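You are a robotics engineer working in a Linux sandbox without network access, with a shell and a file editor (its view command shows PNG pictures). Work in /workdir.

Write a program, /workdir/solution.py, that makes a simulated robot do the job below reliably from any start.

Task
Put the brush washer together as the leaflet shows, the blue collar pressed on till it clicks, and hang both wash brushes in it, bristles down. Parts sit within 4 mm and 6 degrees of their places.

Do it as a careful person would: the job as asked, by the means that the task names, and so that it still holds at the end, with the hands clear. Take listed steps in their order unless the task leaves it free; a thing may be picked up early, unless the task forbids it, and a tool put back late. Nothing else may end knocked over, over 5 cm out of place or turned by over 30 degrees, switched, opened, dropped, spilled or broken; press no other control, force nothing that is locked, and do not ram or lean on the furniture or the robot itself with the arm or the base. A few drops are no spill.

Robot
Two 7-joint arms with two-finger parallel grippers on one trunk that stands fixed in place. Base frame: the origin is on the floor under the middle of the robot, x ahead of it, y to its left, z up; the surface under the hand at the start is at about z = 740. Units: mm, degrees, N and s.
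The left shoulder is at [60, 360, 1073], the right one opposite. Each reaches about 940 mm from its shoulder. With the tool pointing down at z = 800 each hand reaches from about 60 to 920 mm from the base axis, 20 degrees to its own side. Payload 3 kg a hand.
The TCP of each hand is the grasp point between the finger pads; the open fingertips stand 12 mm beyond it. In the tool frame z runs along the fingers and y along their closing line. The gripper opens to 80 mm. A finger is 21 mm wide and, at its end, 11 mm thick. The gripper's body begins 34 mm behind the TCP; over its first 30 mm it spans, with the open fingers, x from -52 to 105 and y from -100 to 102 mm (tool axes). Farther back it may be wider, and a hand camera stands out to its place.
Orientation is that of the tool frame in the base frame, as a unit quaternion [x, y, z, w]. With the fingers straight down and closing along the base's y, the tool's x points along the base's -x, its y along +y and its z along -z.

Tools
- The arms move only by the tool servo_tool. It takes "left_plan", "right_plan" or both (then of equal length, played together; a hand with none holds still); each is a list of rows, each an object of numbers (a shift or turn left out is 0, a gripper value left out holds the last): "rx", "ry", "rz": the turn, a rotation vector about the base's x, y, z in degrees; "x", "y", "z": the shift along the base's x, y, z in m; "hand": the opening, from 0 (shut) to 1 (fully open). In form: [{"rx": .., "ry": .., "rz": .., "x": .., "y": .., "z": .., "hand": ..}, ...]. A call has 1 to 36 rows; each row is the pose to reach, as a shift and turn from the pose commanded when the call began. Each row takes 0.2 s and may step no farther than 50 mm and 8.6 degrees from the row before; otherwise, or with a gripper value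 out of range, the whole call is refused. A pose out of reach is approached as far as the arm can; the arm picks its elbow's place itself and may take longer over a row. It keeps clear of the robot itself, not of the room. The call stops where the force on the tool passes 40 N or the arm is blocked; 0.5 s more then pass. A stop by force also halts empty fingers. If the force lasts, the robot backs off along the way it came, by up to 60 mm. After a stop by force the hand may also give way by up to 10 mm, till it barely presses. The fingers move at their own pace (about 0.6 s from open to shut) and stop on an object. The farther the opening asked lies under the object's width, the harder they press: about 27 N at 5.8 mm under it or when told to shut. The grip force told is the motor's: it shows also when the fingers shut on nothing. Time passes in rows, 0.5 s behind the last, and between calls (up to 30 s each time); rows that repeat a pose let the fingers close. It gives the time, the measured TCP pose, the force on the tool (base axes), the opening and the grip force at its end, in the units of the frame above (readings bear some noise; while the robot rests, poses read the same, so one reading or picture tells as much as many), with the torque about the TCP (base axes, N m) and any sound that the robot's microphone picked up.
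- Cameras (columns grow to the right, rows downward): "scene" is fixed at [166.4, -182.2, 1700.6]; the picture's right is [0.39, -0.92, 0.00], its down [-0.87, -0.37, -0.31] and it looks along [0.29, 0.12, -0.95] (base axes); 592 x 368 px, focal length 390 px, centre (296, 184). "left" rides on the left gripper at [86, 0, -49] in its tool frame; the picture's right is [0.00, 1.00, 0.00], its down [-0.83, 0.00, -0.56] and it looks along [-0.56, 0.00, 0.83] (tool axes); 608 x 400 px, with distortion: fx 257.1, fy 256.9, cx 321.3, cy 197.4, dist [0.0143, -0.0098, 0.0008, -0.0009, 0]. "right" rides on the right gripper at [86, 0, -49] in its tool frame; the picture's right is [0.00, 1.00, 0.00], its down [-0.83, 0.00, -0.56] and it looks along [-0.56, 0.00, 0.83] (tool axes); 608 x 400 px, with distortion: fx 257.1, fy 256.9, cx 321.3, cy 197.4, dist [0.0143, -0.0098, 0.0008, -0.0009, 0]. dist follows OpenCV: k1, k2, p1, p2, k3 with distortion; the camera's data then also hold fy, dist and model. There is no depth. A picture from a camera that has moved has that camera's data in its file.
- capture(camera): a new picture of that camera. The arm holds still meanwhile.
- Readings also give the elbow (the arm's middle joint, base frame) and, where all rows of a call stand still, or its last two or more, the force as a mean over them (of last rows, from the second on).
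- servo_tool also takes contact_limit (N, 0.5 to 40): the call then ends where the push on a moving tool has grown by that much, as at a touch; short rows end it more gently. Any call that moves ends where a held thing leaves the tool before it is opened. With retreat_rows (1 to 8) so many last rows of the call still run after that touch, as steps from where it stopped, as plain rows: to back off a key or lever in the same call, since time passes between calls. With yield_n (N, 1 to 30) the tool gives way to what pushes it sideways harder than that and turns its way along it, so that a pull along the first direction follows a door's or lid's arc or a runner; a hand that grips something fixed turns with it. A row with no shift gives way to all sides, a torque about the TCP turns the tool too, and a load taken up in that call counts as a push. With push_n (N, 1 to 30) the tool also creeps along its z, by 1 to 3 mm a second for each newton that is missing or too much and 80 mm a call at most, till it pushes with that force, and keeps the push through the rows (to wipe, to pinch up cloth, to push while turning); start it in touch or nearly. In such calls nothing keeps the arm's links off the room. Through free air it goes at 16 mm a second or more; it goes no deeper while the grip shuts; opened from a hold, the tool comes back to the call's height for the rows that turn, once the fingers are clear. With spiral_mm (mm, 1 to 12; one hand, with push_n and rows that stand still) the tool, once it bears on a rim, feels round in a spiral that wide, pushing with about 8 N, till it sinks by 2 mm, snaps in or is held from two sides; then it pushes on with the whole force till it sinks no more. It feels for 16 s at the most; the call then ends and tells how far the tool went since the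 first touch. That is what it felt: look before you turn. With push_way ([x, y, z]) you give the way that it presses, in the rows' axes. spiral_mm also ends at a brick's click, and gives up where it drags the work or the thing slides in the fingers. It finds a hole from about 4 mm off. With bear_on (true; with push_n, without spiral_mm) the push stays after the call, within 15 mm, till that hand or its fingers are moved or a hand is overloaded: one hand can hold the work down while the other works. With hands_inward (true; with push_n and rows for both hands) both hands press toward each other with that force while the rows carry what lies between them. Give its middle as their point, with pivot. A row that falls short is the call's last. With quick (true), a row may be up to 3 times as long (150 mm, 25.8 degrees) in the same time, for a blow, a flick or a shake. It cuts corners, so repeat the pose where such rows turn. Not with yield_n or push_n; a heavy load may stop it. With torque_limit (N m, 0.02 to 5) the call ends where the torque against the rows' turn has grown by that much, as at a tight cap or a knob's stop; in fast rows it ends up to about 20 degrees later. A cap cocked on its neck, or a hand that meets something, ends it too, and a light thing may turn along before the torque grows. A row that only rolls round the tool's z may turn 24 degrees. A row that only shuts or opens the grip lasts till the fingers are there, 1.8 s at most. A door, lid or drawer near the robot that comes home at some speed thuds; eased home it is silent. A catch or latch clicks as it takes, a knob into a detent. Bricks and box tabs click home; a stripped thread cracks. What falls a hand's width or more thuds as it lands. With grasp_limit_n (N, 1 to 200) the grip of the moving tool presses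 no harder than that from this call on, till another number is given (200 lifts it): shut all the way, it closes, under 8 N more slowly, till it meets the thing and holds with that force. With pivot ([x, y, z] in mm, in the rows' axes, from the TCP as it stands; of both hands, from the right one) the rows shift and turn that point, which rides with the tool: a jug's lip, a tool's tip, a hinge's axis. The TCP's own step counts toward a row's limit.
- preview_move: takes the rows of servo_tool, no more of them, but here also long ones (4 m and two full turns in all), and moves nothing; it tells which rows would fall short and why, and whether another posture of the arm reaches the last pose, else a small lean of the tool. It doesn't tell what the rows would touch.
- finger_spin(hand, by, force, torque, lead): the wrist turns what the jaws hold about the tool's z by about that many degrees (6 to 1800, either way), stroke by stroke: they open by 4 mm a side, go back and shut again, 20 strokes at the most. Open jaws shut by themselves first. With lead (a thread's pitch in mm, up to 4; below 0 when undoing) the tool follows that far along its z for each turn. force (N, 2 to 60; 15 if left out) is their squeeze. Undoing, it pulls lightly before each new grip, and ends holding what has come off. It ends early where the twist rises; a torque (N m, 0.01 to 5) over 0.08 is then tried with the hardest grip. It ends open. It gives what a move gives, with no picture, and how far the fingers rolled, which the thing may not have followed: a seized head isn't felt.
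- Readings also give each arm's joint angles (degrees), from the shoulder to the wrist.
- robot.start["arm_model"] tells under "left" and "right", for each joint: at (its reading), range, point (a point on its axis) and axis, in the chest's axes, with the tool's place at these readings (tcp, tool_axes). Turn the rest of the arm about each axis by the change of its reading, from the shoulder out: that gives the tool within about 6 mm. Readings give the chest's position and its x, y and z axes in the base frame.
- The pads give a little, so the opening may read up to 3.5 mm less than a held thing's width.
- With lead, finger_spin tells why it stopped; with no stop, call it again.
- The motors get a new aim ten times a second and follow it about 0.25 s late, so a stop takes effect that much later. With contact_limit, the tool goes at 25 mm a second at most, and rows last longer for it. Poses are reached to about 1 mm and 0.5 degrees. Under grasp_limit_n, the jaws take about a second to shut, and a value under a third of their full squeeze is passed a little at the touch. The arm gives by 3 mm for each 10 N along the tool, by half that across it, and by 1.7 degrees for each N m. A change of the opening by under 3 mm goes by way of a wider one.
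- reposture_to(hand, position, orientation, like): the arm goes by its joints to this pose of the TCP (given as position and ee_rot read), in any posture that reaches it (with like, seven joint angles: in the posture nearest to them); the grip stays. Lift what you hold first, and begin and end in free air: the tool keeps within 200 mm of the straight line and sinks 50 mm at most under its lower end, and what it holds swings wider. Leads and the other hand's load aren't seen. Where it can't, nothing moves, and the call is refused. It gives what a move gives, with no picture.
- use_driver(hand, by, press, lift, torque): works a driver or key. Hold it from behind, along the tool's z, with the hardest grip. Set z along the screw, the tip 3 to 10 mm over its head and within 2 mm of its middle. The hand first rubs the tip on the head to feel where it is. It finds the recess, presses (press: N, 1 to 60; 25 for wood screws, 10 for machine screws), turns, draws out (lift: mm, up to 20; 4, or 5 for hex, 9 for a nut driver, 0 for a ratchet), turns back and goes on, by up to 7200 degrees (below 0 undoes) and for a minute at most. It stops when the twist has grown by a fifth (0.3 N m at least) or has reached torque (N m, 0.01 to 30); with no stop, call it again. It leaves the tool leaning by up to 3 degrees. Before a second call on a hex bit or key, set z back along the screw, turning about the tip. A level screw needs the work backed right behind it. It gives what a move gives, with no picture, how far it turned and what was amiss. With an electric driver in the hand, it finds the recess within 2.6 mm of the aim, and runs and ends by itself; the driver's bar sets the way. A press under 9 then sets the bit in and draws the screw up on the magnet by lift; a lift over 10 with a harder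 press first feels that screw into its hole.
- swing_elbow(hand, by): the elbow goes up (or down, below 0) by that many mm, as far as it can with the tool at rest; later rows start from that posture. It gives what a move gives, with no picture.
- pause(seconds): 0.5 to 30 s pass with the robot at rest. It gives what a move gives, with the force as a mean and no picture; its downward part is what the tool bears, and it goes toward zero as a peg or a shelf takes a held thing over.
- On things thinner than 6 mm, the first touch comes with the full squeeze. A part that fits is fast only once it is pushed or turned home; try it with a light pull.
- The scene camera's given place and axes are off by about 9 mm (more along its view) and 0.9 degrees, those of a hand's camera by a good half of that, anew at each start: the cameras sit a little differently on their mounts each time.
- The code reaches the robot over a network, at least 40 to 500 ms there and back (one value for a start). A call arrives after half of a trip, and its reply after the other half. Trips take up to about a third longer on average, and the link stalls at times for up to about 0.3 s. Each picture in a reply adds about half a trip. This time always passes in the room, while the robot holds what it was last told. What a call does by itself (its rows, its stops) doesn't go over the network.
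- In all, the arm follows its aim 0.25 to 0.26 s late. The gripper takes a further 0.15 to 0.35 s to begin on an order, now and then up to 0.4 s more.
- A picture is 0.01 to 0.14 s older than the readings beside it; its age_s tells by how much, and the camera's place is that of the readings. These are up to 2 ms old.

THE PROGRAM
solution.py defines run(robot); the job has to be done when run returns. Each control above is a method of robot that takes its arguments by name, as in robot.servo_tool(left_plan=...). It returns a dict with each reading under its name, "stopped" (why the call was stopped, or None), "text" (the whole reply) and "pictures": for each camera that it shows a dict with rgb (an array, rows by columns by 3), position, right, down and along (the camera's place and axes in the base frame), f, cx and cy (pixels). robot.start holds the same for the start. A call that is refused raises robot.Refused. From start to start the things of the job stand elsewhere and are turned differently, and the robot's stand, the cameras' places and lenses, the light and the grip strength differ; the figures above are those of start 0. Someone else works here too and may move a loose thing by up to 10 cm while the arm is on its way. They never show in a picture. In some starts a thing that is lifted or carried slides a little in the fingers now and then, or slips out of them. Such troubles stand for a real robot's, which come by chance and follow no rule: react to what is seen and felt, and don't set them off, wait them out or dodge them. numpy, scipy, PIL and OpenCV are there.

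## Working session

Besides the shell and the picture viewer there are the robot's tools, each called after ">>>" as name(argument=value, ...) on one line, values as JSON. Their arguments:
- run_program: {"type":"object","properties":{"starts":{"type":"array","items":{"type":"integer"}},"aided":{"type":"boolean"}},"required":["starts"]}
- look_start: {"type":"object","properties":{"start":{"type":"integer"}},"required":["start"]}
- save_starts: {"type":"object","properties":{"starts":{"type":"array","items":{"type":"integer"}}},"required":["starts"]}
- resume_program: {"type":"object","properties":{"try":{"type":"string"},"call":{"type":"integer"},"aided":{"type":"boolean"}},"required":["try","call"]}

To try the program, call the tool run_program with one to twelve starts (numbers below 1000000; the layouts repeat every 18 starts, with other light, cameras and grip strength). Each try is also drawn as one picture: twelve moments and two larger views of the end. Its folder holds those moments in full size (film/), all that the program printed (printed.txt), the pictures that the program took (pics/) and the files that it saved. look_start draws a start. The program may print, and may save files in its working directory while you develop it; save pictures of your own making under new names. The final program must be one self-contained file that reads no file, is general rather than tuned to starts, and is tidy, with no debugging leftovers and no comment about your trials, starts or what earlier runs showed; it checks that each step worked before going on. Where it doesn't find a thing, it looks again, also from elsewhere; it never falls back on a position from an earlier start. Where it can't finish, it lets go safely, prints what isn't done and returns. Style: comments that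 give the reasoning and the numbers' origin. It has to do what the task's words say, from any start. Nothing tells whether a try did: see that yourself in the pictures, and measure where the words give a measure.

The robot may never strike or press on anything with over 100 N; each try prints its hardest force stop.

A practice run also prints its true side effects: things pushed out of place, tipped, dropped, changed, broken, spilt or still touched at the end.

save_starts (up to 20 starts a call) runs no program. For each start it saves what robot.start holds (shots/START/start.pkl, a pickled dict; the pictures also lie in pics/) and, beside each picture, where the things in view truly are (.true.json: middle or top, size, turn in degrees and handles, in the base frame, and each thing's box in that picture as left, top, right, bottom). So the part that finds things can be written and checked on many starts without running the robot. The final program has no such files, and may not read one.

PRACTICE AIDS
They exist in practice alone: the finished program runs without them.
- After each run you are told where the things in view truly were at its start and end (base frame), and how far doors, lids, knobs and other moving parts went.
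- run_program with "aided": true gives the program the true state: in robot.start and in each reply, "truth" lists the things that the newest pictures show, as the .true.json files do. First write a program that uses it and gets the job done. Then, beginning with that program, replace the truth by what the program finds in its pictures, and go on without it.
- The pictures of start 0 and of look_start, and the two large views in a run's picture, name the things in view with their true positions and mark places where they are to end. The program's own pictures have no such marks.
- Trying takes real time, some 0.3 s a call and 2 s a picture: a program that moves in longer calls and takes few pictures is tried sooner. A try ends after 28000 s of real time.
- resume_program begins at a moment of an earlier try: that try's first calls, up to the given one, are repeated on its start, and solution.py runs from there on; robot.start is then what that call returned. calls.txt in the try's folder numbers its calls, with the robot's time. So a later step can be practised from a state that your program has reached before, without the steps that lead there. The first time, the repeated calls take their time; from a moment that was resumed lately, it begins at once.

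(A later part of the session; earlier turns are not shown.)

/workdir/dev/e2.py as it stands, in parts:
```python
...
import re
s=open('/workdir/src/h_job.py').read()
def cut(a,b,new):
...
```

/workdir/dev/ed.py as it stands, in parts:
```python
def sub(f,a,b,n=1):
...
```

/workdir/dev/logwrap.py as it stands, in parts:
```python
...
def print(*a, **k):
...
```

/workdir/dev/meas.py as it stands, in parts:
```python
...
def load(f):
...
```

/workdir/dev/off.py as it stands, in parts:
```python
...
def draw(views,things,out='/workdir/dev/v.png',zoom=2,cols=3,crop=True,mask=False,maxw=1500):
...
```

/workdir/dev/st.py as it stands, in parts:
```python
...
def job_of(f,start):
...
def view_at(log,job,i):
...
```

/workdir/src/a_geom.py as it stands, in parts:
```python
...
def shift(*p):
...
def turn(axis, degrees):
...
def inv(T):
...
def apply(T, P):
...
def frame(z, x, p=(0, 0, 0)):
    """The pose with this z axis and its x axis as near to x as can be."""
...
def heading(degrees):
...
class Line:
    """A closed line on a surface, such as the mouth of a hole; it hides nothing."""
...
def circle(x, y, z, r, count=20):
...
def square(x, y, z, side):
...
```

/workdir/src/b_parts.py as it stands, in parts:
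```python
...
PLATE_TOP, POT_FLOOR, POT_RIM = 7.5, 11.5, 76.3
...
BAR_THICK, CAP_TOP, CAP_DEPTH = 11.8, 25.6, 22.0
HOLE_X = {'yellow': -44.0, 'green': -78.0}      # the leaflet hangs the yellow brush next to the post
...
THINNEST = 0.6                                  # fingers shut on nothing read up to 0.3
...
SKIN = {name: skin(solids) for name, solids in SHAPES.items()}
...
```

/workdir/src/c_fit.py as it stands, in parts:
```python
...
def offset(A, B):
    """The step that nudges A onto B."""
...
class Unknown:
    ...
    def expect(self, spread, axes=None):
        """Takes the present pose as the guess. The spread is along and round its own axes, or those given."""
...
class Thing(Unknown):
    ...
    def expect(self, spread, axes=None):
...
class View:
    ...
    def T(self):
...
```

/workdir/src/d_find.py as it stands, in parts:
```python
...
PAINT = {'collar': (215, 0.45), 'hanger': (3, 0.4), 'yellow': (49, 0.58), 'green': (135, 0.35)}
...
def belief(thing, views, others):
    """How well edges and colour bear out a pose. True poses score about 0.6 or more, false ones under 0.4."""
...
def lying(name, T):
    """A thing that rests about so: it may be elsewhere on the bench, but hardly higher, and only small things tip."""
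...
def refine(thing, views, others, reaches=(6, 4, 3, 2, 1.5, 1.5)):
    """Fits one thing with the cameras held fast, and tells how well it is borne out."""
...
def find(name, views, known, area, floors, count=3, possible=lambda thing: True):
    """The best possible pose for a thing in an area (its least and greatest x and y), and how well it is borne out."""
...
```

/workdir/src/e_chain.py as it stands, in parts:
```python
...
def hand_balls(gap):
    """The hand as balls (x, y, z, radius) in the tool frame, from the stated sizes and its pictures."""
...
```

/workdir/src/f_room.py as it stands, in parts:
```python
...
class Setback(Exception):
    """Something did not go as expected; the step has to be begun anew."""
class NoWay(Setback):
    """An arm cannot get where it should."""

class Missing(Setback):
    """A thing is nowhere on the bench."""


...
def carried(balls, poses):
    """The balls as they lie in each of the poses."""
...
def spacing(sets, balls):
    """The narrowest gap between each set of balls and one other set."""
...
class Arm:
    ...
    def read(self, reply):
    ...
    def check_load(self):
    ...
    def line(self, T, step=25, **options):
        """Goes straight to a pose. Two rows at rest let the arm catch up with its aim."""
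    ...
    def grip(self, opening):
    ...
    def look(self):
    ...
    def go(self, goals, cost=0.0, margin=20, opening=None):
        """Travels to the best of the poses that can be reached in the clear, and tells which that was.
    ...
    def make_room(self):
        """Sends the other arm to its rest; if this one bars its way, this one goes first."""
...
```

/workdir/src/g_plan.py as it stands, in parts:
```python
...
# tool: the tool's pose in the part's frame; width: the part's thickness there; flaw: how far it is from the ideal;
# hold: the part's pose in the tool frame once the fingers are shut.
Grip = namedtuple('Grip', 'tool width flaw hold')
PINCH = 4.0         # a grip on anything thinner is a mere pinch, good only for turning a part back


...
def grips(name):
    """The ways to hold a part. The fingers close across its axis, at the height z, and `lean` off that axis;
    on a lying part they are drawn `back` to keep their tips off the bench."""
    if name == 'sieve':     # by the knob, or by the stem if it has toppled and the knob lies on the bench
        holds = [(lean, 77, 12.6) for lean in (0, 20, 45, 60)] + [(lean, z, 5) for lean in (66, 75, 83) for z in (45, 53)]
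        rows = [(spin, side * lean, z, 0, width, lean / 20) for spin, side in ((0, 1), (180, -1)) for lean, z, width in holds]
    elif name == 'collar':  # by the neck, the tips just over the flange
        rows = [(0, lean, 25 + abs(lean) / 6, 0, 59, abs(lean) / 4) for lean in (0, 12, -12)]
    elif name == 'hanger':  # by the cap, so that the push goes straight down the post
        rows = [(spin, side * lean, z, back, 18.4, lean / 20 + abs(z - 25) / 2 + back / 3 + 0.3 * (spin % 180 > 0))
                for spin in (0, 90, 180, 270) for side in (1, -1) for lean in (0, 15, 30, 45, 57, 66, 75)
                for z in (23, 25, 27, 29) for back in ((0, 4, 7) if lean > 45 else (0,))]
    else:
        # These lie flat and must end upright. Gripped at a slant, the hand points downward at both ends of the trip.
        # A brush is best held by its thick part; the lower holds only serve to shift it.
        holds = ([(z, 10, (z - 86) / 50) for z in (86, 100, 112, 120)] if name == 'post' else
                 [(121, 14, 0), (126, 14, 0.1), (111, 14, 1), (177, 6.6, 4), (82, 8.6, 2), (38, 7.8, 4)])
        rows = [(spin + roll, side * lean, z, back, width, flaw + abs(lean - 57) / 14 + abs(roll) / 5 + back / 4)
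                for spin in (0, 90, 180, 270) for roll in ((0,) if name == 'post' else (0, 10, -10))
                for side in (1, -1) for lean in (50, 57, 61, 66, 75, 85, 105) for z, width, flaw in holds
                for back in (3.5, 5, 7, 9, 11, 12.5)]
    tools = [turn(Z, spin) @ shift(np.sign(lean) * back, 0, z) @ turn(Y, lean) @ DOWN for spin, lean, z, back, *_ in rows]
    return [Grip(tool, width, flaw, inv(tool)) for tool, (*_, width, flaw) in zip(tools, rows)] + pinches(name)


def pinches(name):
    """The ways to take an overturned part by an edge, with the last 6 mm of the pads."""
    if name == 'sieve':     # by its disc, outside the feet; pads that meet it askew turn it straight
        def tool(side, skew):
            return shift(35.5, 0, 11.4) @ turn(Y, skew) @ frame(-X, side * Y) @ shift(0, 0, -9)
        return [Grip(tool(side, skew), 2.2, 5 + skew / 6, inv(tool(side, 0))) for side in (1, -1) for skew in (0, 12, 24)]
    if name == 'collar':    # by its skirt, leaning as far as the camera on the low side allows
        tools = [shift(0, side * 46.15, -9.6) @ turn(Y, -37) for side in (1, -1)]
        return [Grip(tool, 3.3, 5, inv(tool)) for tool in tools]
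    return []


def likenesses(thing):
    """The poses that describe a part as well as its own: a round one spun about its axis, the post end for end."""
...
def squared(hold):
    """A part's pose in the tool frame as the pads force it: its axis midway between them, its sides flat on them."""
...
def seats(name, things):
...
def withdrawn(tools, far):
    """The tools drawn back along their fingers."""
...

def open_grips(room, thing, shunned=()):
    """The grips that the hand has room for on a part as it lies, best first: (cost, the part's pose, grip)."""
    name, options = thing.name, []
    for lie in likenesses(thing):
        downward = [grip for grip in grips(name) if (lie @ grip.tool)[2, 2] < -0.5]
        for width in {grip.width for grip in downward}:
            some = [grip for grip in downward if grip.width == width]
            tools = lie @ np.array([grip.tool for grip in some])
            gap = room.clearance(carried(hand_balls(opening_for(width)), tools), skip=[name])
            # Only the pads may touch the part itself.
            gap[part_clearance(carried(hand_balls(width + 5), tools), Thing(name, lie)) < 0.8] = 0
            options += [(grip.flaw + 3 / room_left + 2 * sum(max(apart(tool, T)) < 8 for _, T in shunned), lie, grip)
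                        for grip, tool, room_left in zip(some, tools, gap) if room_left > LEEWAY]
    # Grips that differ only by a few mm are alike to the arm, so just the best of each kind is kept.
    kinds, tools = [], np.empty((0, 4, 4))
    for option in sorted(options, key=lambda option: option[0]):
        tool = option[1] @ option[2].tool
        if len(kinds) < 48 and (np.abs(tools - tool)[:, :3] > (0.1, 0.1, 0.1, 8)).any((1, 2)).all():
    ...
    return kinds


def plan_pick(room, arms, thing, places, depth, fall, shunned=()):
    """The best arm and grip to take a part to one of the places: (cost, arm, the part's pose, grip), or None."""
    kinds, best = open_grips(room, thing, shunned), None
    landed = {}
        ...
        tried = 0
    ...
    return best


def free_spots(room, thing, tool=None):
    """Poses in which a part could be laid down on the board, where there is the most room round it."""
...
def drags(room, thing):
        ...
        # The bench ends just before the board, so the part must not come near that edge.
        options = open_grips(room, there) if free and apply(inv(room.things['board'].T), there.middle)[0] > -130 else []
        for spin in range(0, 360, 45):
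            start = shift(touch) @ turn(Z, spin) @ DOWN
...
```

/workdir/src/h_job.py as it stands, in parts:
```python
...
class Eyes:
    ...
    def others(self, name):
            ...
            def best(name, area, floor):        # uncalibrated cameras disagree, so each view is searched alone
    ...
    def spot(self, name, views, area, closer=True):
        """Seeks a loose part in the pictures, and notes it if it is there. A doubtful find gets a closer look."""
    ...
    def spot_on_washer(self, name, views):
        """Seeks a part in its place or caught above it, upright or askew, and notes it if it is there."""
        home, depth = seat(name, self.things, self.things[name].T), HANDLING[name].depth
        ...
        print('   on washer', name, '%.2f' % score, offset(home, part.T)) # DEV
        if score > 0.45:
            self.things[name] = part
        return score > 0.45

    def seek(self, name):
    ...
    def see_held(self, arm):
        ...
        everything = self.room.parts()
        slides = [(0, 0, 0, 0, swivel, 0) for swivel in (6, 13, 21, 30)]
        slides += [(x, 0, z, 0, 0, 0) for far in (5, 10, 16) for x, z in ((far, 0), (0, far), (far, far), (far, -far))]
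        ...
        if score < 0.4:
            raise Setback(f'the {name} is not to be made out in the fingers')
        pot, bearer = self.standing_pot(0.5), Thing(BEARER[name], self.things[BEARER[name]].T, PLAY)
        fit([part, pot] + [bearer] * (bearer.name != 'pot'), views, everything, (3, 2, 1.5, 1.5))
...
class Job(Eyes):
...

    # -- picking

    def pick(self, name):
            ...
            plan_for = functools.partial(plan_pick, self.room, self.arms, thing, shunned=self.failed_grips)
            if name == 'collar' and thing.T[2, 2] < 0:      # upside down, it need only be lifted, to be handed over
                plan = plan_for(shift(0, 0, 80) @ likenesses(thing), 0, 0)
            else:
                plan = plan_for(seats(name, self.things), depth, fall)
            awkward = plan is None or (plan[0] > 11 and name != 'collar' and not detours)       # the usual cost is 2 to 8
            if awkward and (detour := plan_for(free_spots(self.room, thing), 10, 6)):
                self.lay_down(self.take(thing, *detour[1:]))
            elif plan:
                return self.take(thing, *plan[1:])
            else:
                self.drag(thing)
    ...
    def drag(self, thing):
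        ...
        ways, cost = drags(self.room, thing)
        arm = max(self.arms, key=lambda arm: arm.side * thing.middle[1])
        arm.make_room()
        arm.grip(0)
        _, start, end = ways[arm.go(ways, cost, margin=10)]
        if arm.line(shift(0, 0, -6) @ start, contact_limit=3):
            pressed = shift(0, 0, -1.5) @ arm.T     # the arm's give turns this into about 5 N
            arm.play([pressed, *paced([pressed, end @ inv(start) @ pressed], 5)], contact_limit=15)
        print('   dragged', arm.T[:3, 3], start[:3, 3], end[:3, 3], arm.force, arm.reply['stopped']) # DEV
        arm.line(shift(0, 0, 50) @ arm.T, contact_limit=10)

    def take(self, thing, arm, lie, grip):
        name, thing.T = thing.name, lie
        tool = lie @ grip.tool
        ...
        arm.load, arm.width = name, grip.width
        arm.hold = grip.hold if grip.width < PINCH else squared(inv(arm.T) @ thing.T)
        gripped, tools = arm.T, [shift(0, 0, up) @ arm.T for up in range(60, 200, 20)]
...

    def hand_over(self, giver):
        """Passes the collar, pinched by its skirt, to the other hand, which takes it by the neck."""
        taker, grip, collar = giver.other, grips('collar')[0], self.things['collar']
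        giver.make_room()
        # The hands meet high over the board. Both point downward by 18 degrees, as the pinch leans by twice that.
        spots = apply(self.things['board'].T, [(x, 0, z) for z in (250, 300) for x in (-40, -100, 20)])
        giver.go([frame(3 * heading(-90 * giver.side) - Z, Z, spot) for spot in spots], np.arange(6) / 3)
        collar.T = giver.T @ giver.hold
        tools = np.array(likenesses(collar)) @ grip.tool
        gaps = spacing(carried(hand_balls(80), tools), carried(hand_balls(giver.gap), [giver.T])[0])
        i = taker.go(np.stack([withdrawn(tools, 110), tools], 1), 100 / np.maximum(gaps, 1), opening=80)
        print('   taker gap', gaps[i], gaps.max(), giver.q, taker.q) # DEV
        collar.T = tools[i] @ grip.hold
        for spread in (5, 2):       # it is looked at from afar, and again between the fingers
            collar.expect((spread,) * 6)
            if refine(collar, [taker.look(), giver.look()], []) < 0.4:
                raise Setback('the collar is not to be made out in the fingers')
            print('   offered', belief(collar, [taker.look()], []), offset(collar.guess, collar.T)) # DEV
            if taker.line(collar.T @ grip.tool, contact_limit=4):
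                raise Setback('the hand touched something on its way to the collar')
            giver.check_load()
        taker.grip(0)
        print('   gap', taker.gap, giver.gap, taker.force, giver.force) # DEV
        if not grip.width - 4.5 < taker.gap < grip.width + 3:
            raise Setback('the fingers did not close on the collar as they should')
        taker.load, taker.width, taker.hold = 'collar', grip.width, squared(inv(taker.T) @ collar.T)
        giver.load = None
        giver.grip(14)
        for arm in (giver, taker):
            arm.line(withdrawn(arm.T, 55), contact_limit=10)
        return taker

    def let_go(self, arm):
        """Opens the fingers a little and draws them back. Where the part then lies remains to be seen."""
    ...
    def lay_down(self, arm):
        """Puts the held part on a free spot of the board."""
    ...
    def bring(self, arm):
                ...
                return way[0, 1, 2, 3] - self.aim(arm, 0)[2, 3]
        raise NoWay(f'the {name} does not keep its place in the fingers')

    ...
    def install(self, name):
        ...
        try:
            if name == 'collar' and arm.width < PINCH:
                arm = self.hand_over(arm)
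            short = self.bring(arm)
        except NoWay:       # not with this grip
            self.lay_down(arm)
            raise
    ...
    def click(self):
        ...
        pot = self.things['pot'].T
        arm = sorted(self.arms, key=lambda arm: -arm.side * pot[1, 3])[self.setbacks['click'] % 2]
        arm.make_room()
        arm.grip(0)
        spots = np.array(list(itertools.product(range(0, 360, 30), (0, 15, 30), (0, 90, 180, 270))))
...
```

```bash
cd /workdir/dev && sed -n 30,64p ../runs/031_start58/log.txt | cut -c1-200 | grep -v follow; python lg.py ../runs/031_start58 57 100 | cut -c1-60 | grep capture | tr '\n' ' ' | sed 's/{} None None F None tq None gap None//g'; echo; sed -n 96,108p ../runs/031_start59/log.txt | cut -c1-200;  ls ../runs/031_start59 | tr '\n' ' '; grep -n "class Line" -A22 ../src/a_geom.py; cat t28.py
```

```text
      letting go of collar at [472.15  91.77 896.42] from the end 21.0660911573395
      lost: None 0.0 [464.1  89.4 892.3] {}
collar: the collar has slipped out of the fingers
!! setback at call 56 [('left', None, 0.0, array([464.1,  89.4, 892.3])), ('right', None, 80.2, array([ 289.8, -559.5, 1089.7]))] {'collar'}
-- call 57 clock 168.5 cpu 61 ['sieve']
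   in place collar 0.18
   on washer collar 0.40 [ 4.88  7.62  6.06 -1.94  1.21  0.01]
   spot collar 0.34 (array([502.33, 105.05, 766.18]), array([-0.26, -0.32, -0.91]))
   spot collar 0.23 (array([486.2 , 101.91, 759.26]), array([ 0.  , -0.13, -0.99]))
   spot collar 0.18 (array([489.38, 119.46, 774.07]), array([ 0.2 ,  0.33, -0.92]))
   spot collar 0.62 (array([464.83,  25.15, 761.31]), array([-0.02, -0.11, -0.99]))
   seated collar [ 20.56 -61.75 -69.42] tilt 173.6
   plan collar right cost 17.6 grip at [ 0.   46.15 -9.6 ] along [-0.6  0.   0.8] x [0.8 0.  0.6]
   there collar 0.18 moved 2.4 [ 0.37 -1.47 -0.08 -2.03 -0.65  0.19]
collar: the collar is not where it was
!! setback at call 96 [('left', None, 79.9, array([ 320.8,  440.2, 1089.7])), ('right', None, 19.6, array([434.1, -11.5, 828.5]))] {'collar'}
-- call 96 clock 386.3 cpu 220 ['sieve']
   in place collar 0.17
   on washer collar 0.41 [ 1.7   9.07  6.04 -2.86  0.61 -0.  ]
   spot collar 0.33 (array([493.66,  97.01, 778.06]), array([-0.03,  0.26, -0.97]))
   spot collar 0.25 (array([485.64, 111.58, 764.2 ]), array([ 0.15,  0.31, -0.94]))
   spot collar 0.19 (array([489.03, 120.57, 775.96]), array([ 0.22,  0.34, -0.91]))
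   spot collar 0.60 (array([464.88,  23.94, 760.47]), array([-0.03, -0.11, -0.99]))
   seated collar [ 20.95 -62.89 -70.26] tilt 173.5
   plan collar right cost 18.7 grip at [  0.   -46.15  -9.6 ] along [-0.6  0.   0.8] x [0.8 0.  0.6]
   there collar 0.05 moved 1.8 [ 0.07 -0.49  0.33  1.4   0.8  -0.13]
collar: the collar is not where it was
!! setback at call 138 [('left', None, 79.9, array([ 319.4,  440.4, 1090. ])), ('right', None, 19.6, array([514.3,   3. , 822.9]))] {'collar'}
-- call 138 clock 615.3 cpu 370 ['sieve']
59 capture left    62 capture left    65 capture left    68 capture left    70 capture left    72 capture left    74 capture left    76 capture left    78 capture left    80 capture left    82 capture left    84 capture left    87 capture left    89 capture left    91 capture left    93 capture left    96 capture right    100 capture left    
      heard thud
      lost: None 0.1 [539.8  47.1 961.8] {}
hanger: the hanger has slipped out of the fingers
!! setback at call 170 [('left', None, 22.6, array([ 319.1,  438.7, 1090.3])), ('right', None, 0.1, array([539.8,  47.1, 961.8]))] {'hanger'}
-- call 171 clock 384.0 cpu 126 ['sieve', 'collar', 'post']
      follow left [-13. -31.  51. 152.  28.  41.  10.] [ 27. -20.  10. 153.  -4.  36.  33.] (2.997155624767484, 0.1677539357108672) False
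   in place hanger 0.01
   on washer hanger 0.03 [ -6.84  17.07 -12.06  21.74  19.66   6.88]
   spot hanger 0.60 (array([591.83, 103.76, 768.49]), array([ 0.88, -0.47, -0.09]))
   seated hanger [   7.46   69.37 -111.17] tilt 95.4
hanger: the left arm has no clear way
!! setback at call 187 [('left', None, 0.0, array([ 526.9,   83.5, 1004.7])), ('right', None, 0.1, array([ 290.1, -558.6, 1087.9]))] {'hanger'}
-- call 187 clock 479.7 cpu 181 ['sieve', 'collar', 'post']
calls.pkl calls.txt film film.png log.txt pics printed.txt solution.py state_0.pkl state_112.pkl state_123.pkl state_149.pkl state_160.pkl state_171.pkl state_187.pkl state_201.pkl state_215.pkl state_228.pkl state_23.pkl state_242.pkl state_255.pkl state_34.pkl state_49.pkl state_60.pkl state_84.pkl 179:class Line:
180-    """A closed line on a surface, such as the mouth of a hole; it hides nothing."""
181-
182-    def __init__(self, corners, normal=Z, step=4.0):
183-        corners = np.array(corners, float)
184-        rows = [[a + s * (b - a), unit(b - a)] for a, b in zip(corners, np.roll(corners, -1, 0))
185-                for s in spaced(norm(b - a), step)]
186-        (self.points, self.tangent), self.normal = np.array(rows).transpose(1, 0, 2), normal
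187-
188-    def edges(self, eye):
189-        return self.points, self.tangent, unit(eye - self.points) @ self.normal > 0.2
190-
191-    def first_hit(self, eye, rays):
192-        return np.full(len(rays), np.inf)
193-
194-    def distance(self, P):
195-        return np.full(len(P), np.inf)
196-
197-
198-def spaced(length, step):
199-    """Where to sample an edge, as fractions of it; corners are left out as they blur."""
200-    count = max(1, int(length / step))
201-    return (np.arange(count) + 1) / (count + 1)
# replay seeks: name run:state[:ncalls] ...
from st import *
name=sys.argv[1]
for a in sys.argv[2:]:
    run,st,*m=a.split(':'); st=int(st)
    n=int(run.split('start')[1])%18; log=load('../runs/'+run); job=job_of(f'../runs/{run}/state_{st}.pkl',n); k=st
    job.things.pop(name,None); c=[i for i in range(k+1,min(k+int(m[0] if m else 24),len(log))) if log[i][0]=='capture']; V=[view_at(log,job,i) for i in c]
    dips=[np.degrees(np.arcsin(-v.T[2,2])) for v in V]; print(run,st)
    for j in range(2,len(V)):
        if dips[j]>66 and 40<dips[j-1]<68 and 40<dips[j-2]<68:
            T=V[j].T; spot=T[:3,3]+T[:3,2]*(760-T[2,3])/T[2,2]; t=time.time(); print(c[j],spot[:2].round(),end=''); job.spot(name,V[j-2:j+1],(spot[:2]-260,spot[:2]+260)); job.things.pop(name,None); print('      %.0fs'%(time.time()-t),flush=True)
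```

```bash
cd /workdir/dev && python pic.py ../runs/031_start58 0.8 3 59 62 65 && cp v.png v1.png && python lg.py ../runs/031_start59 171 187 | cut -c1-60 | grep capture | cut -d' ' -f1 | tr '\n' ' '; python pic.py ../runs/031_start59 0.8 3 $(python lg.py ../runs/031_start59 171 187 | grep capture | cut -d' ' -f1 | tail -3) && python - <<'E'
import cv2,numpy as np
a,b=cv2.imread('v1.png'),cv2.imread('v.png'); cv2.imwrite('v.png',np.vstack([a,b]))
E
```

```text
176 178 180 182 184 186 
```

View /workdir/dev/v.png

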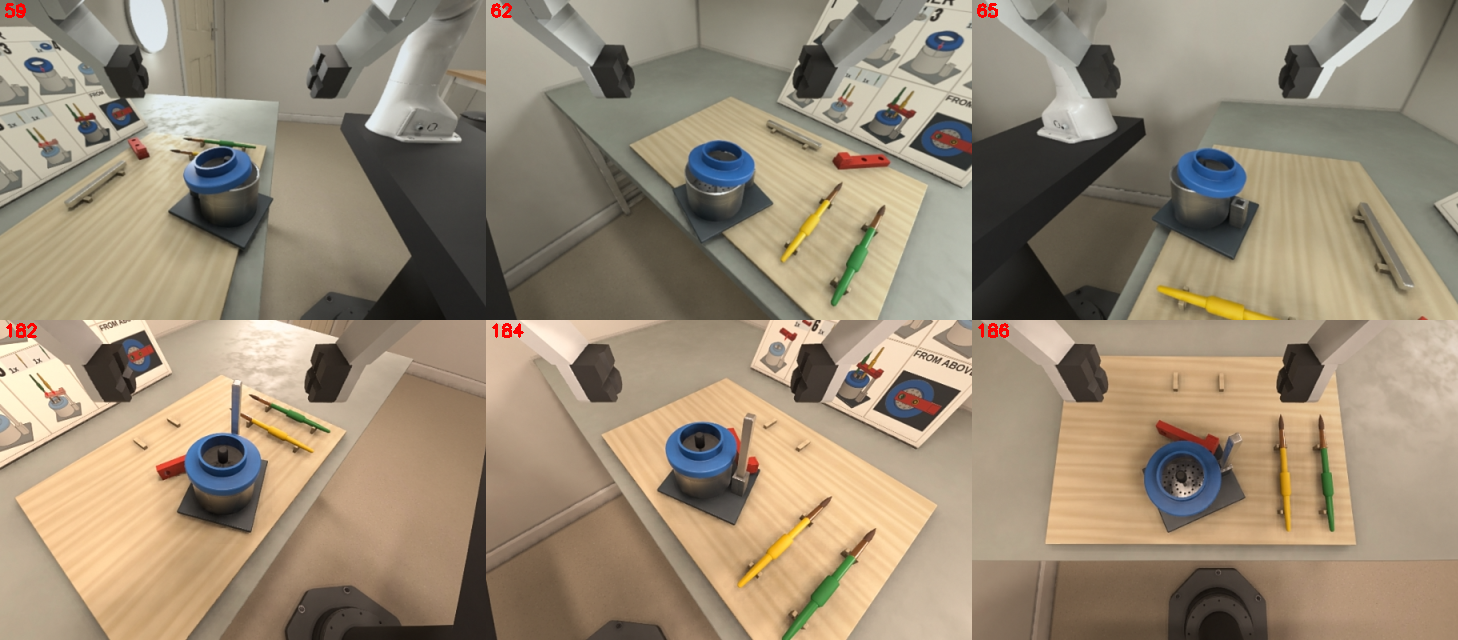

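```bash
cd /workdir/dev && rm -rf src_bak7 && cp -r ../src src_bak7 && cat ed.py && export OMP_NUM_THREADS=1 && grep -nE "^[a-z]|spot hanger" ../runs/031_start57/log.txt | cut -c1-130 | tail -16; grep -n "setback at\|-- call" ../runs/031_start57/log.txt | cut -c1-50 | tail -14 | tr '\n' ';'; echo; grep -h "spot hanger" ../runs/026_start*/log.txt | cut -c1-20 | tr '\n' ' '
```

```text
def sub(f,a,b,n=1):
    f='/workdir/src/'+f.removesuffix('.py')+'.py' if '/' not in f else f
    s=open(f).read(); assert s.count(a)>=1,(f,a); assert n==0 or s.count(a)==1,('many',f,a); open(f,'w').write(s.replace(a,b))
83:post: the post has slipped out of the fingers
96:post: the post has slipped out of the fingers
127:hanger: the hanger has slipped out of the fingers
133:   spot hanger 0.63 (array([563.82,  13.29, 767.6 ]), array([ 0.13, -0.75,  0.65]))
139:hanger: the fingers did not close on the hanger as they should
142:   spot hanger 0.71 (array([563.3 ,  13.52, 767.09]), array([ 0.13, -0.76,  0.64]))
148:hanger: the fingers did not close on the hanger as they should
153:   spot hanger 0.63 (array([563.93,  13.62, 767.22]), array([ 0.13, -0.76,  0.64]))
159:hanger: the fingers did not close on the hanger as they should
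162:   spot hanger 0.84 (array([563.34,  13.71, 767.1 ]), array([-0.13,  0.76, -0.63]))
164:hanger: the left arm has no clear way
167:   spot hanger 0.63 (array([563.32,  13.29, 767.33]), array([ 0.13, -0.76,  0.64]))
174:hanger: the fingers did not close on the hanger as they should
177:   spot hanger 0.80 (array([562.02,  16.85, 761.53]), array([-0.3 ,  0.95, -0.  ]))
180:   spot hanger 0.84 (array([545.  ,   7.36, 761.53]), array([-0.26,  0.97, -0.01]))
239:calls 379 pictures 146 real 2263 cpu 496
149:!! setback at call 239 [('left', None, 0.0, ar;150:-- call 240 clock 680.0 cpu 257 ['sieve', 'col;160:!! setback at call 255 [('left', None, 79.9, a;161:-- call 256 clock 729.7 cpu 297 ['sieve', 'col;165:!! setback at call 264 [('left', None, 0.1, ar;166:-- call 264 clock 794.9 cpu 336 ['sieve', 'col;175:!! setback at call 277 [('left', None, 80.0, a;176:-- call 278 clock 841.0 cpu 376 ['sieve', 'col;187:-- call 306 clock 977.2 cpu 452 ['sieve', 'col;194:-- call 317 clock 998.3 cpu 454 ['sieve', 'col;203:-- call 331 clock 1046.7 cpu 471 ['sieve', 'co;209:-- call 340 clock 1046.7 cpu 472 ['sieve', 'co;218:-- call 353 clock 1107.2 cpu 488 ['sieve', 'co;226:-- call 368 clock 1107.2 cpu 490 ['sieve', 'co;
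   spot hanger 0.91     spot hanger 0.82     spot hanger 0.85     spot hanger 0.86     spot hanger 0.77     spot hanger 0.88     spot hanger 0.84     spot hanger 0.88     spot hanger 0.83     spot hanger 0.84     spot hanger 0.78     spot hanger 0.85     spot hanger 0.78     spot hanger 0.85  
```

```bash
cd /workdir/dev && python - <<'E'
from ed import sub
sub('b_parts',"""    + [Line(circle(x, 0, BAR_THICK, 5.05)) for x in HOLE_X.values()],
""","""    + [Line(circle(x, 0, z, 5.05), side * Z) for x in HOLE_X.values() for z, side in ((BAR_THICK, 1), (0, -1))]
    + [Line(square(0, 0, 0, 10.55), -Z, step=2)],
""")
sub('d_find',"""        if score >= 0.6:
            break
    return best, score
""","""        if score >= 0.6:
            break
    if name == 'hanger' and best:       # but for its cap, it looks much the same the other way up
        turned = lying(name, best.T @ shift(0, 0, BAR_THICK) @ turn(X, 180))
        return max((best, score), (turned, refine(turned, views, known)), key=lambda row: row[1])
    return best, score
""")
E
export OMP_NUM_THREADS=1; (python t28.py hanger 031_start54:224:16 031_start54:245:10 031_start54:259:10 031_start59:171:16 > o1.txt &  python t28.py hanger 031_start57:240:10 031_start57:256:8 031_start57:264:10 031_start57:278:8 > o2.txt; wait); cat o1.txt o2.txt | cut -c1-150; python - <<'E'
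from off import *
for n in ('hanger',): print(len(SKIN[n]))
E
```

```text
031_start54 224
239 [479. -86.]   spot hanger 0.80 (array([ 549.87, -230.04,  765.92]), array([ 0.1 , -0.14, -0.98]))
      2s
031_start54 245
253 [ 548. -226.]   spot hanger 0.82 (array([ 549.79, -229.69,  764.99]), array([ 0.1 , -0.15, -0.98]))
      2s
031_start54 259
265 [ 549. -227.]   spot hanger 0.82 (array([ 549.78, -229.71,  765.09]), array([ 0.11, -0.15, -0.98]))
      3s
031_start59 171
186 [524.  79.]   spot hanger 0.55 (array([591.49, 104.11, 769.15]), array([ 0.87, -0.48, -0.1 ]))
      follow left [ -11.   10.  -11.  123.   38.   58. -120.] [ 16.  14.   5. 129.   6.  34. -60.] (337.95456795255745, 24.24285358937476) False
   spot hanger 0.00 None
      70s
031_start57 240
248 [566.  14.]   spot hanger 0.68 (array([563.23,  13.7 , 767.07]), array([-0.14,  0.76, -0.64]))
      39s
031_start57 256
263 [564.  11.]   spot hanger 0.67 (array([561.86,  13.52, 767.18]), array([-0.14,  0.76, -0.64]))
      45s
031_start57 264
270 [566.  13.]   spot hanger 0.67 (array([562.33,  13.31, 767.25]), array([-0.14,  0.75, -0.64]))
      44s
031_start57 278
285 [565.  15.]   spot hanger 0.77 (array([562.04,  16.86, 761.56]), array([-0.3 ,  0.95, -0.01]))
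      34s
103
```

```bash
cd /workdir/dev && cat > t37.py <<'E'
from st import *
run='031_start54'; log=load('../runs/'+run); job=job_of(f'../runs/{run}/state_245.pkl',0)
V=[view_at(log,job,i) for i in (235,237,239,241,243)]; job.things.pop('hanger')
job.spot('hanger',V[:3],(np.array([450,-330.]),np.array([650,-130.])))
t=job.things['hanger']; print(refine(t,V,job.others('hanger')),[round(belief(t,[v],[]),2) for v in V])
draw(V[2:],[t],zoom=5,cols=3)
E
OMP_NUM_THREADS=1 python t37.py
```

```text
   spot hanger 0.80 (array([ 549.88, -230.06,  765.92]), array([ 0.1 , -0.14, -0.99]))
0.7616377674547707 [0.54, 0.79, 0.72, 0.7, 0.73]
```

View /workdir/dev/v.png

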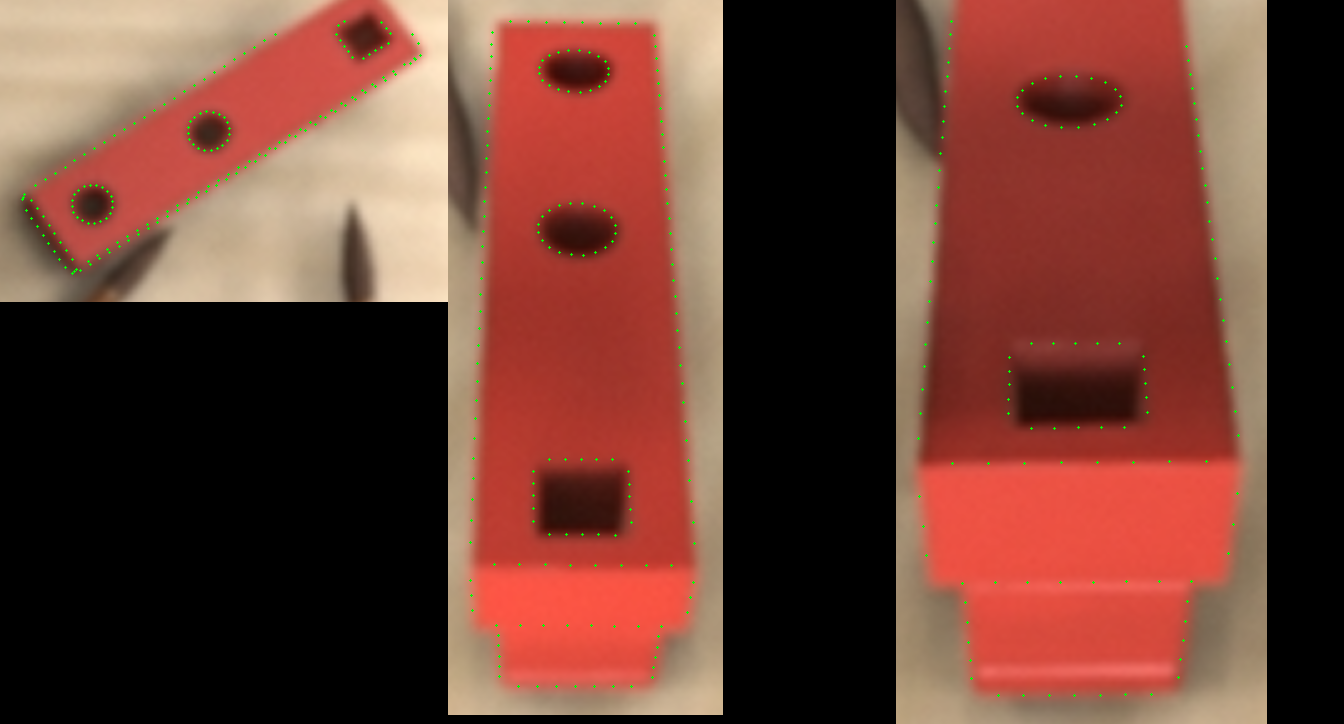

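```bash
cd /workdir/dev && python - <<'E'
from ed import sub
g='g_plan'
sub(g,"""# hold: the part's pose in the tool frame once the fingers are shut.
Grip = namedtuple('Grip', 'tool width flaw hold')
PINCH = 4.0         # a grip on anything thinner is a mere pinch, good only for turning a part back
""","""# hold: the part's pose in the tool frame once the fingers are shut; makeshift: no good for putting the part in.
Grip = namedtuple('Grip', 'tool width flaw hold makeshift')
""")
sub(g,"""    return [Grip(tool, width, flaw, inv(tool)) for tool, (*_, width, flaw) in zip(tools, rows)] + pinches(name)


def pinches(name):
    \"\"\"The ways to take an overturned part by an edge, with the last 6 mm of the pads.\"\"\"
    if name == 'sieve':     # by its disc, outside the feet; pads that meet it askew turn it straight
        def tool(side, skew):
            return shift(35.5, 0, 11.4) @ turn(Y, skew) @ frame(-X, side * Y) @ shift(0, 0, -9)
        return [Grip(tool(side, skew), 2.2, 5 + skew / 6, inv(tool(side, 0))) for side in (1, -1) for skew in (0, 12, 24)]
    if name == 'collar':    # by its skirt, leaning as far as the camera on the low side allows
        tools = [shift(0, side * 46.15, -9.6) @ turn(Y, -37) for side in (1, -1)]
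        return [Grip(tool, 3.3, 5, inv(tool)) for tool in tools]
    return []
""","""    return [Grip(tool, width, flaw, inv(tool), False) for tool, (*_, width, flaw) in zip(tools, rows)]


def makeshifts(name):
    \"\"\"The ways to take an overturned part, with the ends of the pads, so as to set it right.\"\"\"
    if name == 'sieve':     # by its disc, outside the feet; pads that meet it askew turn it straight
        def pinch(side, skew):
            return shift(35.5, 0, 11.4) @ turn(Y, skew) @ frame(-X, side * Y) @ shift(0, 0, -9)
        return [Grip(pinch(side, skew), 2.2, 5 + skew / 6, inv(pinch(side, 0)), True)
                for side in (1, -1) for skew in (0, 12, 24)]
    rows = []
    if name == 'collar':    # by its skirt, leaning as far as the camera on the low side allows
        rows = [(shift(0, side * 46.15, -9.6) @ turn(Y, -37), 3.3, 5) for side in (1, -1)]
    if name == 'hanger':    # by its bar, from below or from either side
        rows = [(shift(x, 0, BAR_THICK / 2) @ turn(X, roll) @ turn(Z, spin) @ shift(0, 0, -8) @ turn(Y, lean),
                 BAR_THICK if roll else 24, 3 + abs(x + 55) / 20 + abs(lean + 20) / 40)
                for roll in (0, 90, -90) for x in (-40, -60, -79) for spin in (0, 180)
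                for lean in ((0, -20, -37, 30) if roll else (0, -20, -37))]
    return [Grip(tool, width, flaw, inv(tool), True) for tool, width, flaw in rows]


def from_below(hold):
    \"\"\"Whether the fingers point up the part that they hold.\"\"\"
    return hold[2, 2] > 0.7
""")
sub(g,"""def open_grips(room, thing, shunned=()):
    \"\"\"The grips that""","""def open_grips(room, thing, choice, shunned=()):
    \"\"\"The grips that""")
sub(g,"for grip in grips(name) if (lie @ grip.tool)[2, 2] < -0.5]","for grip in choice if (lie @ grip.tool)[2, 2] < -0.5]")
sub(g,"def plan_pick(room, arms, thing, places, depth, fall, shunned=()):","def plan_pick(room, arms, thing, choice, places, depth, fall, shunned=()):")
sub(g,"open_grips(room, thing, shunned), None","open_grips(room, thing, choice, shunned), None")
sub(g,"""        options = open_grips(room, there) if free and apply(inv(room.things['board'].T), there.middle)[0] > -130 else []
""","""        safe = apply(inv(room.things['board'].T), there.middle)[0] > -130
        options = open_grips(room, there, grips(name) + makeshifts(name)) if free and safe else []
""")
h='h_job'
sub(h,"""            if name == 'collar' and thing.T[2, 2] < 0:      # upside down, it need only be lifted, to be handed over
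                plan = plan_for(shift(0, 0, 80) @ likenesses(thing), 0, 0)
            else:
                plan = plan_for(seats(name, self.things), depth, fall)
            awkward = plan is None or (plan[0] > 11 and name != 'collar' and not detours)       # the usual cost is 2 to 8
            if awkward and (detour := plan_for(free_spots(self.room, thing), 10, 6)):
                self.lay_down(self.take(thing, *detour[1:]))
            elif plan:
                return self.take(thing, *plan[1:])
""","""            plan = plan_for(grips(name), seats(name, self.things), depth, fall)
            awkward = plan is None or (plan[0] > 11 and name != 'collar' and not detours)   # it is mostly 2 to 8
            # Upside down, a part need only be lifted, to be handed over.
            underhand = [grip for grip in makeshifts(name) if from_below(grip.hold)]
            if awkward and (detour := plan_for(grips(name) + makeshifts(name), free_spots(self.room, thing), 10, 6)):
                self.lay_down(self.take(thing, *detour[1:]))
            elif plan := plan or plan_for(underhand, shift(0, 0, 80) @ likenesses(thing), 0, 0):
                return self.take(thing, *plan[1:])
""")
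sub(h,"""        arm = max(self.arms, key=lambda arm: arm.side * thing.middle[1])
        arm.make_room()
        arm.grip(0)
        _, start""","""        arm = self.either_arm(thing.middle, thing.name)
        arm.grip(0)
        _, start""")
sub(h,"""        arm = sorted(self.arms, key=lambda arm: -arm.side * pot[1, 3])[self.setbacks['click'] % 2]
        arm.make_room()
""","""        arm = self.either_arm(pot[:3, 3], 'click')
""")
sub(h,"""    # -- picking
""","""    def either_arm(self, spot, step):
        \"\"\"Makes room for the arm on the spot's side; after each setback it is the other one's turn.\"\"\"
        arm = sorted(self.arms, key=lambda arm: -arm.side * spot[1])[self.setbacks[step] % 2]
        arm.make_room()
        return arm

    # -- picking
""")
sub(h,"grip.hold if grip.width < PINCH else","grip.hold if grip.makeshift else")
s=open('/workdir/src/h_job.py').read()
a=s.index("    def hand_over(self, giver):"); b=s.index("    def let_go(self, arm):")
s=s[:a]+'''    def hand_over(self, giver):
        """Passes a part that is held from below to the other hand, which takes it from above."""
        taker, name, part = giver.other, giver.load, self.things[giver.load]
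        giver.make_room()
        # The hands meet high over the board. Both point downward by 18 degrees, half of the lean of the giver's grip.
        spots = apply(self.things['board'].T, [(x, 0, z) for z in (250, 300) for x in (-40, -100, 20)])
        giver.go([frame(3 * heading(-90 * giver.side) - Z, Z, spot) for spot in spots], np.arange(6) / 3)
        part.T = giver.T @ giver.hold
        offers = [(lie, grip) for lie in likenesses(part) for grip in grips(name) if grip.flaw < 1.6]
        tools = np.array([lie @ grip.tool for lie, grip in offers])
        gaps = spacing(carried(hand_balls(80), tools), carried(hand_balls(giver.gap), [giver.T])[0])
        cost = np.where(gaps > 20, 100 / np.maximum(gaps, 20), np.inf) + [grip.flaw for _, grip in offers]
        part.T, grip = offers[taker.go(np.stack([withdrawn(tools, 110), tools], 1), cost, opening=80)]
        print('   taker gap', gaps.max(), grip.tool[:3, 2:].T, giver.q, taker.q) # DEV
        for spread in (5, 2):       # it is looked at from afar, and again between the fingers
            part.expect((spread,) * 6)
            # The giver's camera is so near that a slight sag of the part makes many pixels.
            if refine(part, [taker.look(), giver.look()], [], (12, 9, 6, 4, 3, 2, 1.5)) < 0.4:
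                raise Setback(f'the {name} is not to be made out in the fingers')
            print('   offered', belief(part, [taker.look()], []), offset(part.guess, part.T)) # DEV
            if taker.line(part.T @ grip.tool, contact_limit=4):
                raise Setback(f'the hand touched something on its way to the {name}')
            giver.check_load()
        taker.close_on(name, grip, part.T)
        print('   gap', taker.gap, giver.gap, taker.force, giver.force) # DEV
        giver.load = None
        giver.grip(giver.width + 11)
        for arm in (giver, taker):
            arm.line(withdrawn(arm.T, 55), contact_limit=10)
        return taker

'''+s[b:]
open('/workdir/src/h_job.py','w').write(s)
sub(h,"""        arm.grip(0)
        print('   gap', arm.gap, 'miss', offset(tool, arm.T), arm.force) # DEV
        if not max(THINNEST, grip.width - 4.5) < arm.gap < grip.width + 3:      # the pads give by up to 3.5 mm
            raise Setback(f'the fingers did not close on the {name} as they should')
        self.doubted.discard(name)
        self.failed_grips.pop()
        arm.load, arm.width = name, grip.width
        arm.hold = grip.hold if grip.makeshift else squared(inv(arm.T) @ thing.T)
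""","""        self.close_on(arm, thing, grip)
        self.doubted.discard(name)
        self.failed_grips.pop()
""")
sub(h,"taker.close_on(name, grip, part.T)","self.close_on(taker, part, grip)")
sub(h,"""    def take(self, thing, arm, lie, grip):
""","""    def close_on(self, arm, thing, grip):
        \"\"\"Shuts the fingers on a part, and checks by their gap that they have it.\"\"\"
        arm.grip(0)
        print('   gap', arm.gap, 'miss', offset(thing.T @ grip.tool, arm.T), arm.force) # DEV
        if not max(THINNEST, grip.width - 4.5) < arm.gap < grip.width + 3:      # the pads give by up to 3.5 mm
            raise Setback(f'the fingers did not close on the {thing.name} as they should')
        arm.load, arm.width = thing.name, grip.width
        arm.hold = grip.hold if grip.makeshift else squared(inv(arm.T) @ thing.T)

    def take(self, thing, arm, lie, grip):
        \"\"\"Comes at a part, grips it and lifts it clear.\"\"\"
""")
sub(h,"""            if name == 'collar' and arm.width < PINCH:
""","""            if from_below(arm.hold):
""")
sub(h,"        except NoWay:       # not with this grip\n","        except (NoWay, BadGrip):        # not with this grip\n")
sub(h,"""            raise Setback(f'the {name} is not to be made out in the fingers')
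        pot, bearer""","""            raise BadGrip(f'the {name} is not to be made out in the fingers')
        pot, bearer""")
sub(h,"raise NoWay(f'the {name} does not keep","raise BadGrip(f'the {name} does not keep")
sub(h,"for swivel in (6, 13, 21, 30)]","for swivel in (6, 13, 21, 30, 40, 50)]")
sub('f_room','''class Missing(Setback):''','''class BadGrip(Setback):
    """A part has to be laid down and taken anew."""


class Missing(Setback):''')
sub(h,'''        """Seeks a part in its place or caught above it, upright or askew, and notes it if it is there."""''','''        """Seeks a part that is caught above its place or lies on top of the washer, and notes it if it is there."""''')
sub(h,"""        if score > 0.45:
            self.things[name] = part
        return score > 0.45
""","""        if score < 0.6 and name in PAINT:       # a grey part would be confused with the rims there
            middle, top = np.split(apply(self.things['pot'].T, (0, 0, POT_RIM + 17 * ('collar' in self.fitted))), [2])
            on_top = find(name, views, [], (middle - 60, middle + 60), [top[0], top[0] - 8])
            print('   on top', on_top[1], on_top[0] and offset(home, on_top[0].T)) # DEV
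            part, score = on_top if on_top[1] > max(score, 0.6) else (part, score)
        if score > 0.45:
            self.things[name] = part
        return score > 0.45
""")
E
grep -n "PINCH\|pinches\|open_grips\|plan_pick" ../src/*.py *.py | cut -c1-140; cat t23.py t31.py
```

```text
../src/g_plan.py:131:def open_grips(room, thing, choice, shunned=()):
../src/g_plan.py:155:def plan_pick(room, arms, thing, choice, places, depth, fall, shunned=()):
../src/g_plan.py:157:    kinds, best = open_grips(room, thing, choice, shunned), None
../src/g_plan.py:224:        options = open_grips(room, there, grips(name) + makeshifts(name)) if free and safe else []
../src/h_job.py:277:            plan_for = functools.partial(plan_pick, self.room, self.arms, thing, shunned=self.failed_grips)
t23.py:4:t=time.time(); print(len(open_grips(job.room,th)),'grips')
t23.py:5:print('direct',plan_pick(job.room,job.arms,th,seats(name,job.things),H.depth,H.fall) is not None, time.time()-t)
t23.py:6:print('detour',plan_pick(job.room,job.arms,th,free_spots(job.room,th),10,6) is not None, time.time()-t)
t25.py:5:K=open_grips(room,th); P=free_spots(room,th); print(len(P))
t31.py:13:        job=job_of(f,n%18); giver=job.arms[side]; g=pinches('collar')[k]
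t33.py:9:    print(way,far,room.clearance(carried(part_balls('post',np.eye(4)),track),skip=['post']),len(open_grips(room,there)),
t4.py:33:            st='plan'; places=seats(n,th); d,f=H.depth,H.fall; plan=plan_pick(job.room,job.arms,th[n],places,d,f); sh=plan is None 
t4.py:35:                out+=' SHIFT(%s)'%(plan and round(plan[0])); places=free_spots(job.room,th[n]); d,f=10,5; plan=plan_pick(job.room,j
t8.py:6:K=open_grips(room,p); print(len(K))
x_wedge.py:26:            plan = places and plan_pick(self.room, self.arms, thing, np.array(places), 10, 24)
from st import *
run,st,name=sys.argv[1],int(sys.argv[2]),sys.argv[3]; n=int(run.split('start')[1])%18
job=job_of(f'../runs/{run}/state_{st}.pkl',n); th=job.things[name]; H=HANDLING[name]; print(th.T)
t=time.time(); print(len(open_grips(job.room,th)),'grips')
print('direct',plan_pick(job.room,job.arms,th,seats(name,job.things),H.depth,H.fall) is not None, time.time()-t)
print('detour',plan_pick(job.room,job.arms,th,free_spots(job.room,th),10,6) is not None, time.time()-t)
# dry run of drag / hand-over with the kinematic stand-in
from st import *
G=Job.see_held.__globals__
if sys.argv[1]=='drag':
    job=job_of('../runs/023_start64/state_245.pkl',64%18); S=pickle.load(open('../runs/023_start64/state_245.pkl','rb')); print(S['fitted'],S['doubted'],list(S['things']))
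    t=job.things['post']; print(t.middle,t.T[:3,2], apply(inv(job.things['board'].T),t.middle))
    t0=time.time(); w,c=drags(job.room,t); print(time.time()-t0); print(c.reshape(12,8)); job.drag(t)
else:
  for n in map(int,sys.argv[2:]):
    for side in (0,1):
      for k in (0,1):
        f=sorted(glob.glob('../runs/026_start%d/state_*.pkl'%n),key=lambda s:int(s.split('_')[-1][:-4]))[3]
        job=job_of(f,n%18); giver=job.arms[side]; g=pinches('collar')[k]
        for a in job.arms: a.load=None; a.park()
        giver.grip(2); giver.load,giver.hold,giver.width='collar',g.hold,g.width
        G['refine']=G['belief']=lambda *a:1; Arm.look=lambda s:None
        giver.other.grip=lambda o,a=giver.other: Arm.grip(a,57)
        t0=time.time(); print(n,giver.hand,k,end=' ')
        try: a=job.hand_over(giver); job.arms[0].make_room() if a is job.arms[0] else a.make_room(); print('    ok %.0f s'%(time.time()-t0))
        except Setback as e: print('    FAIL',e)
```

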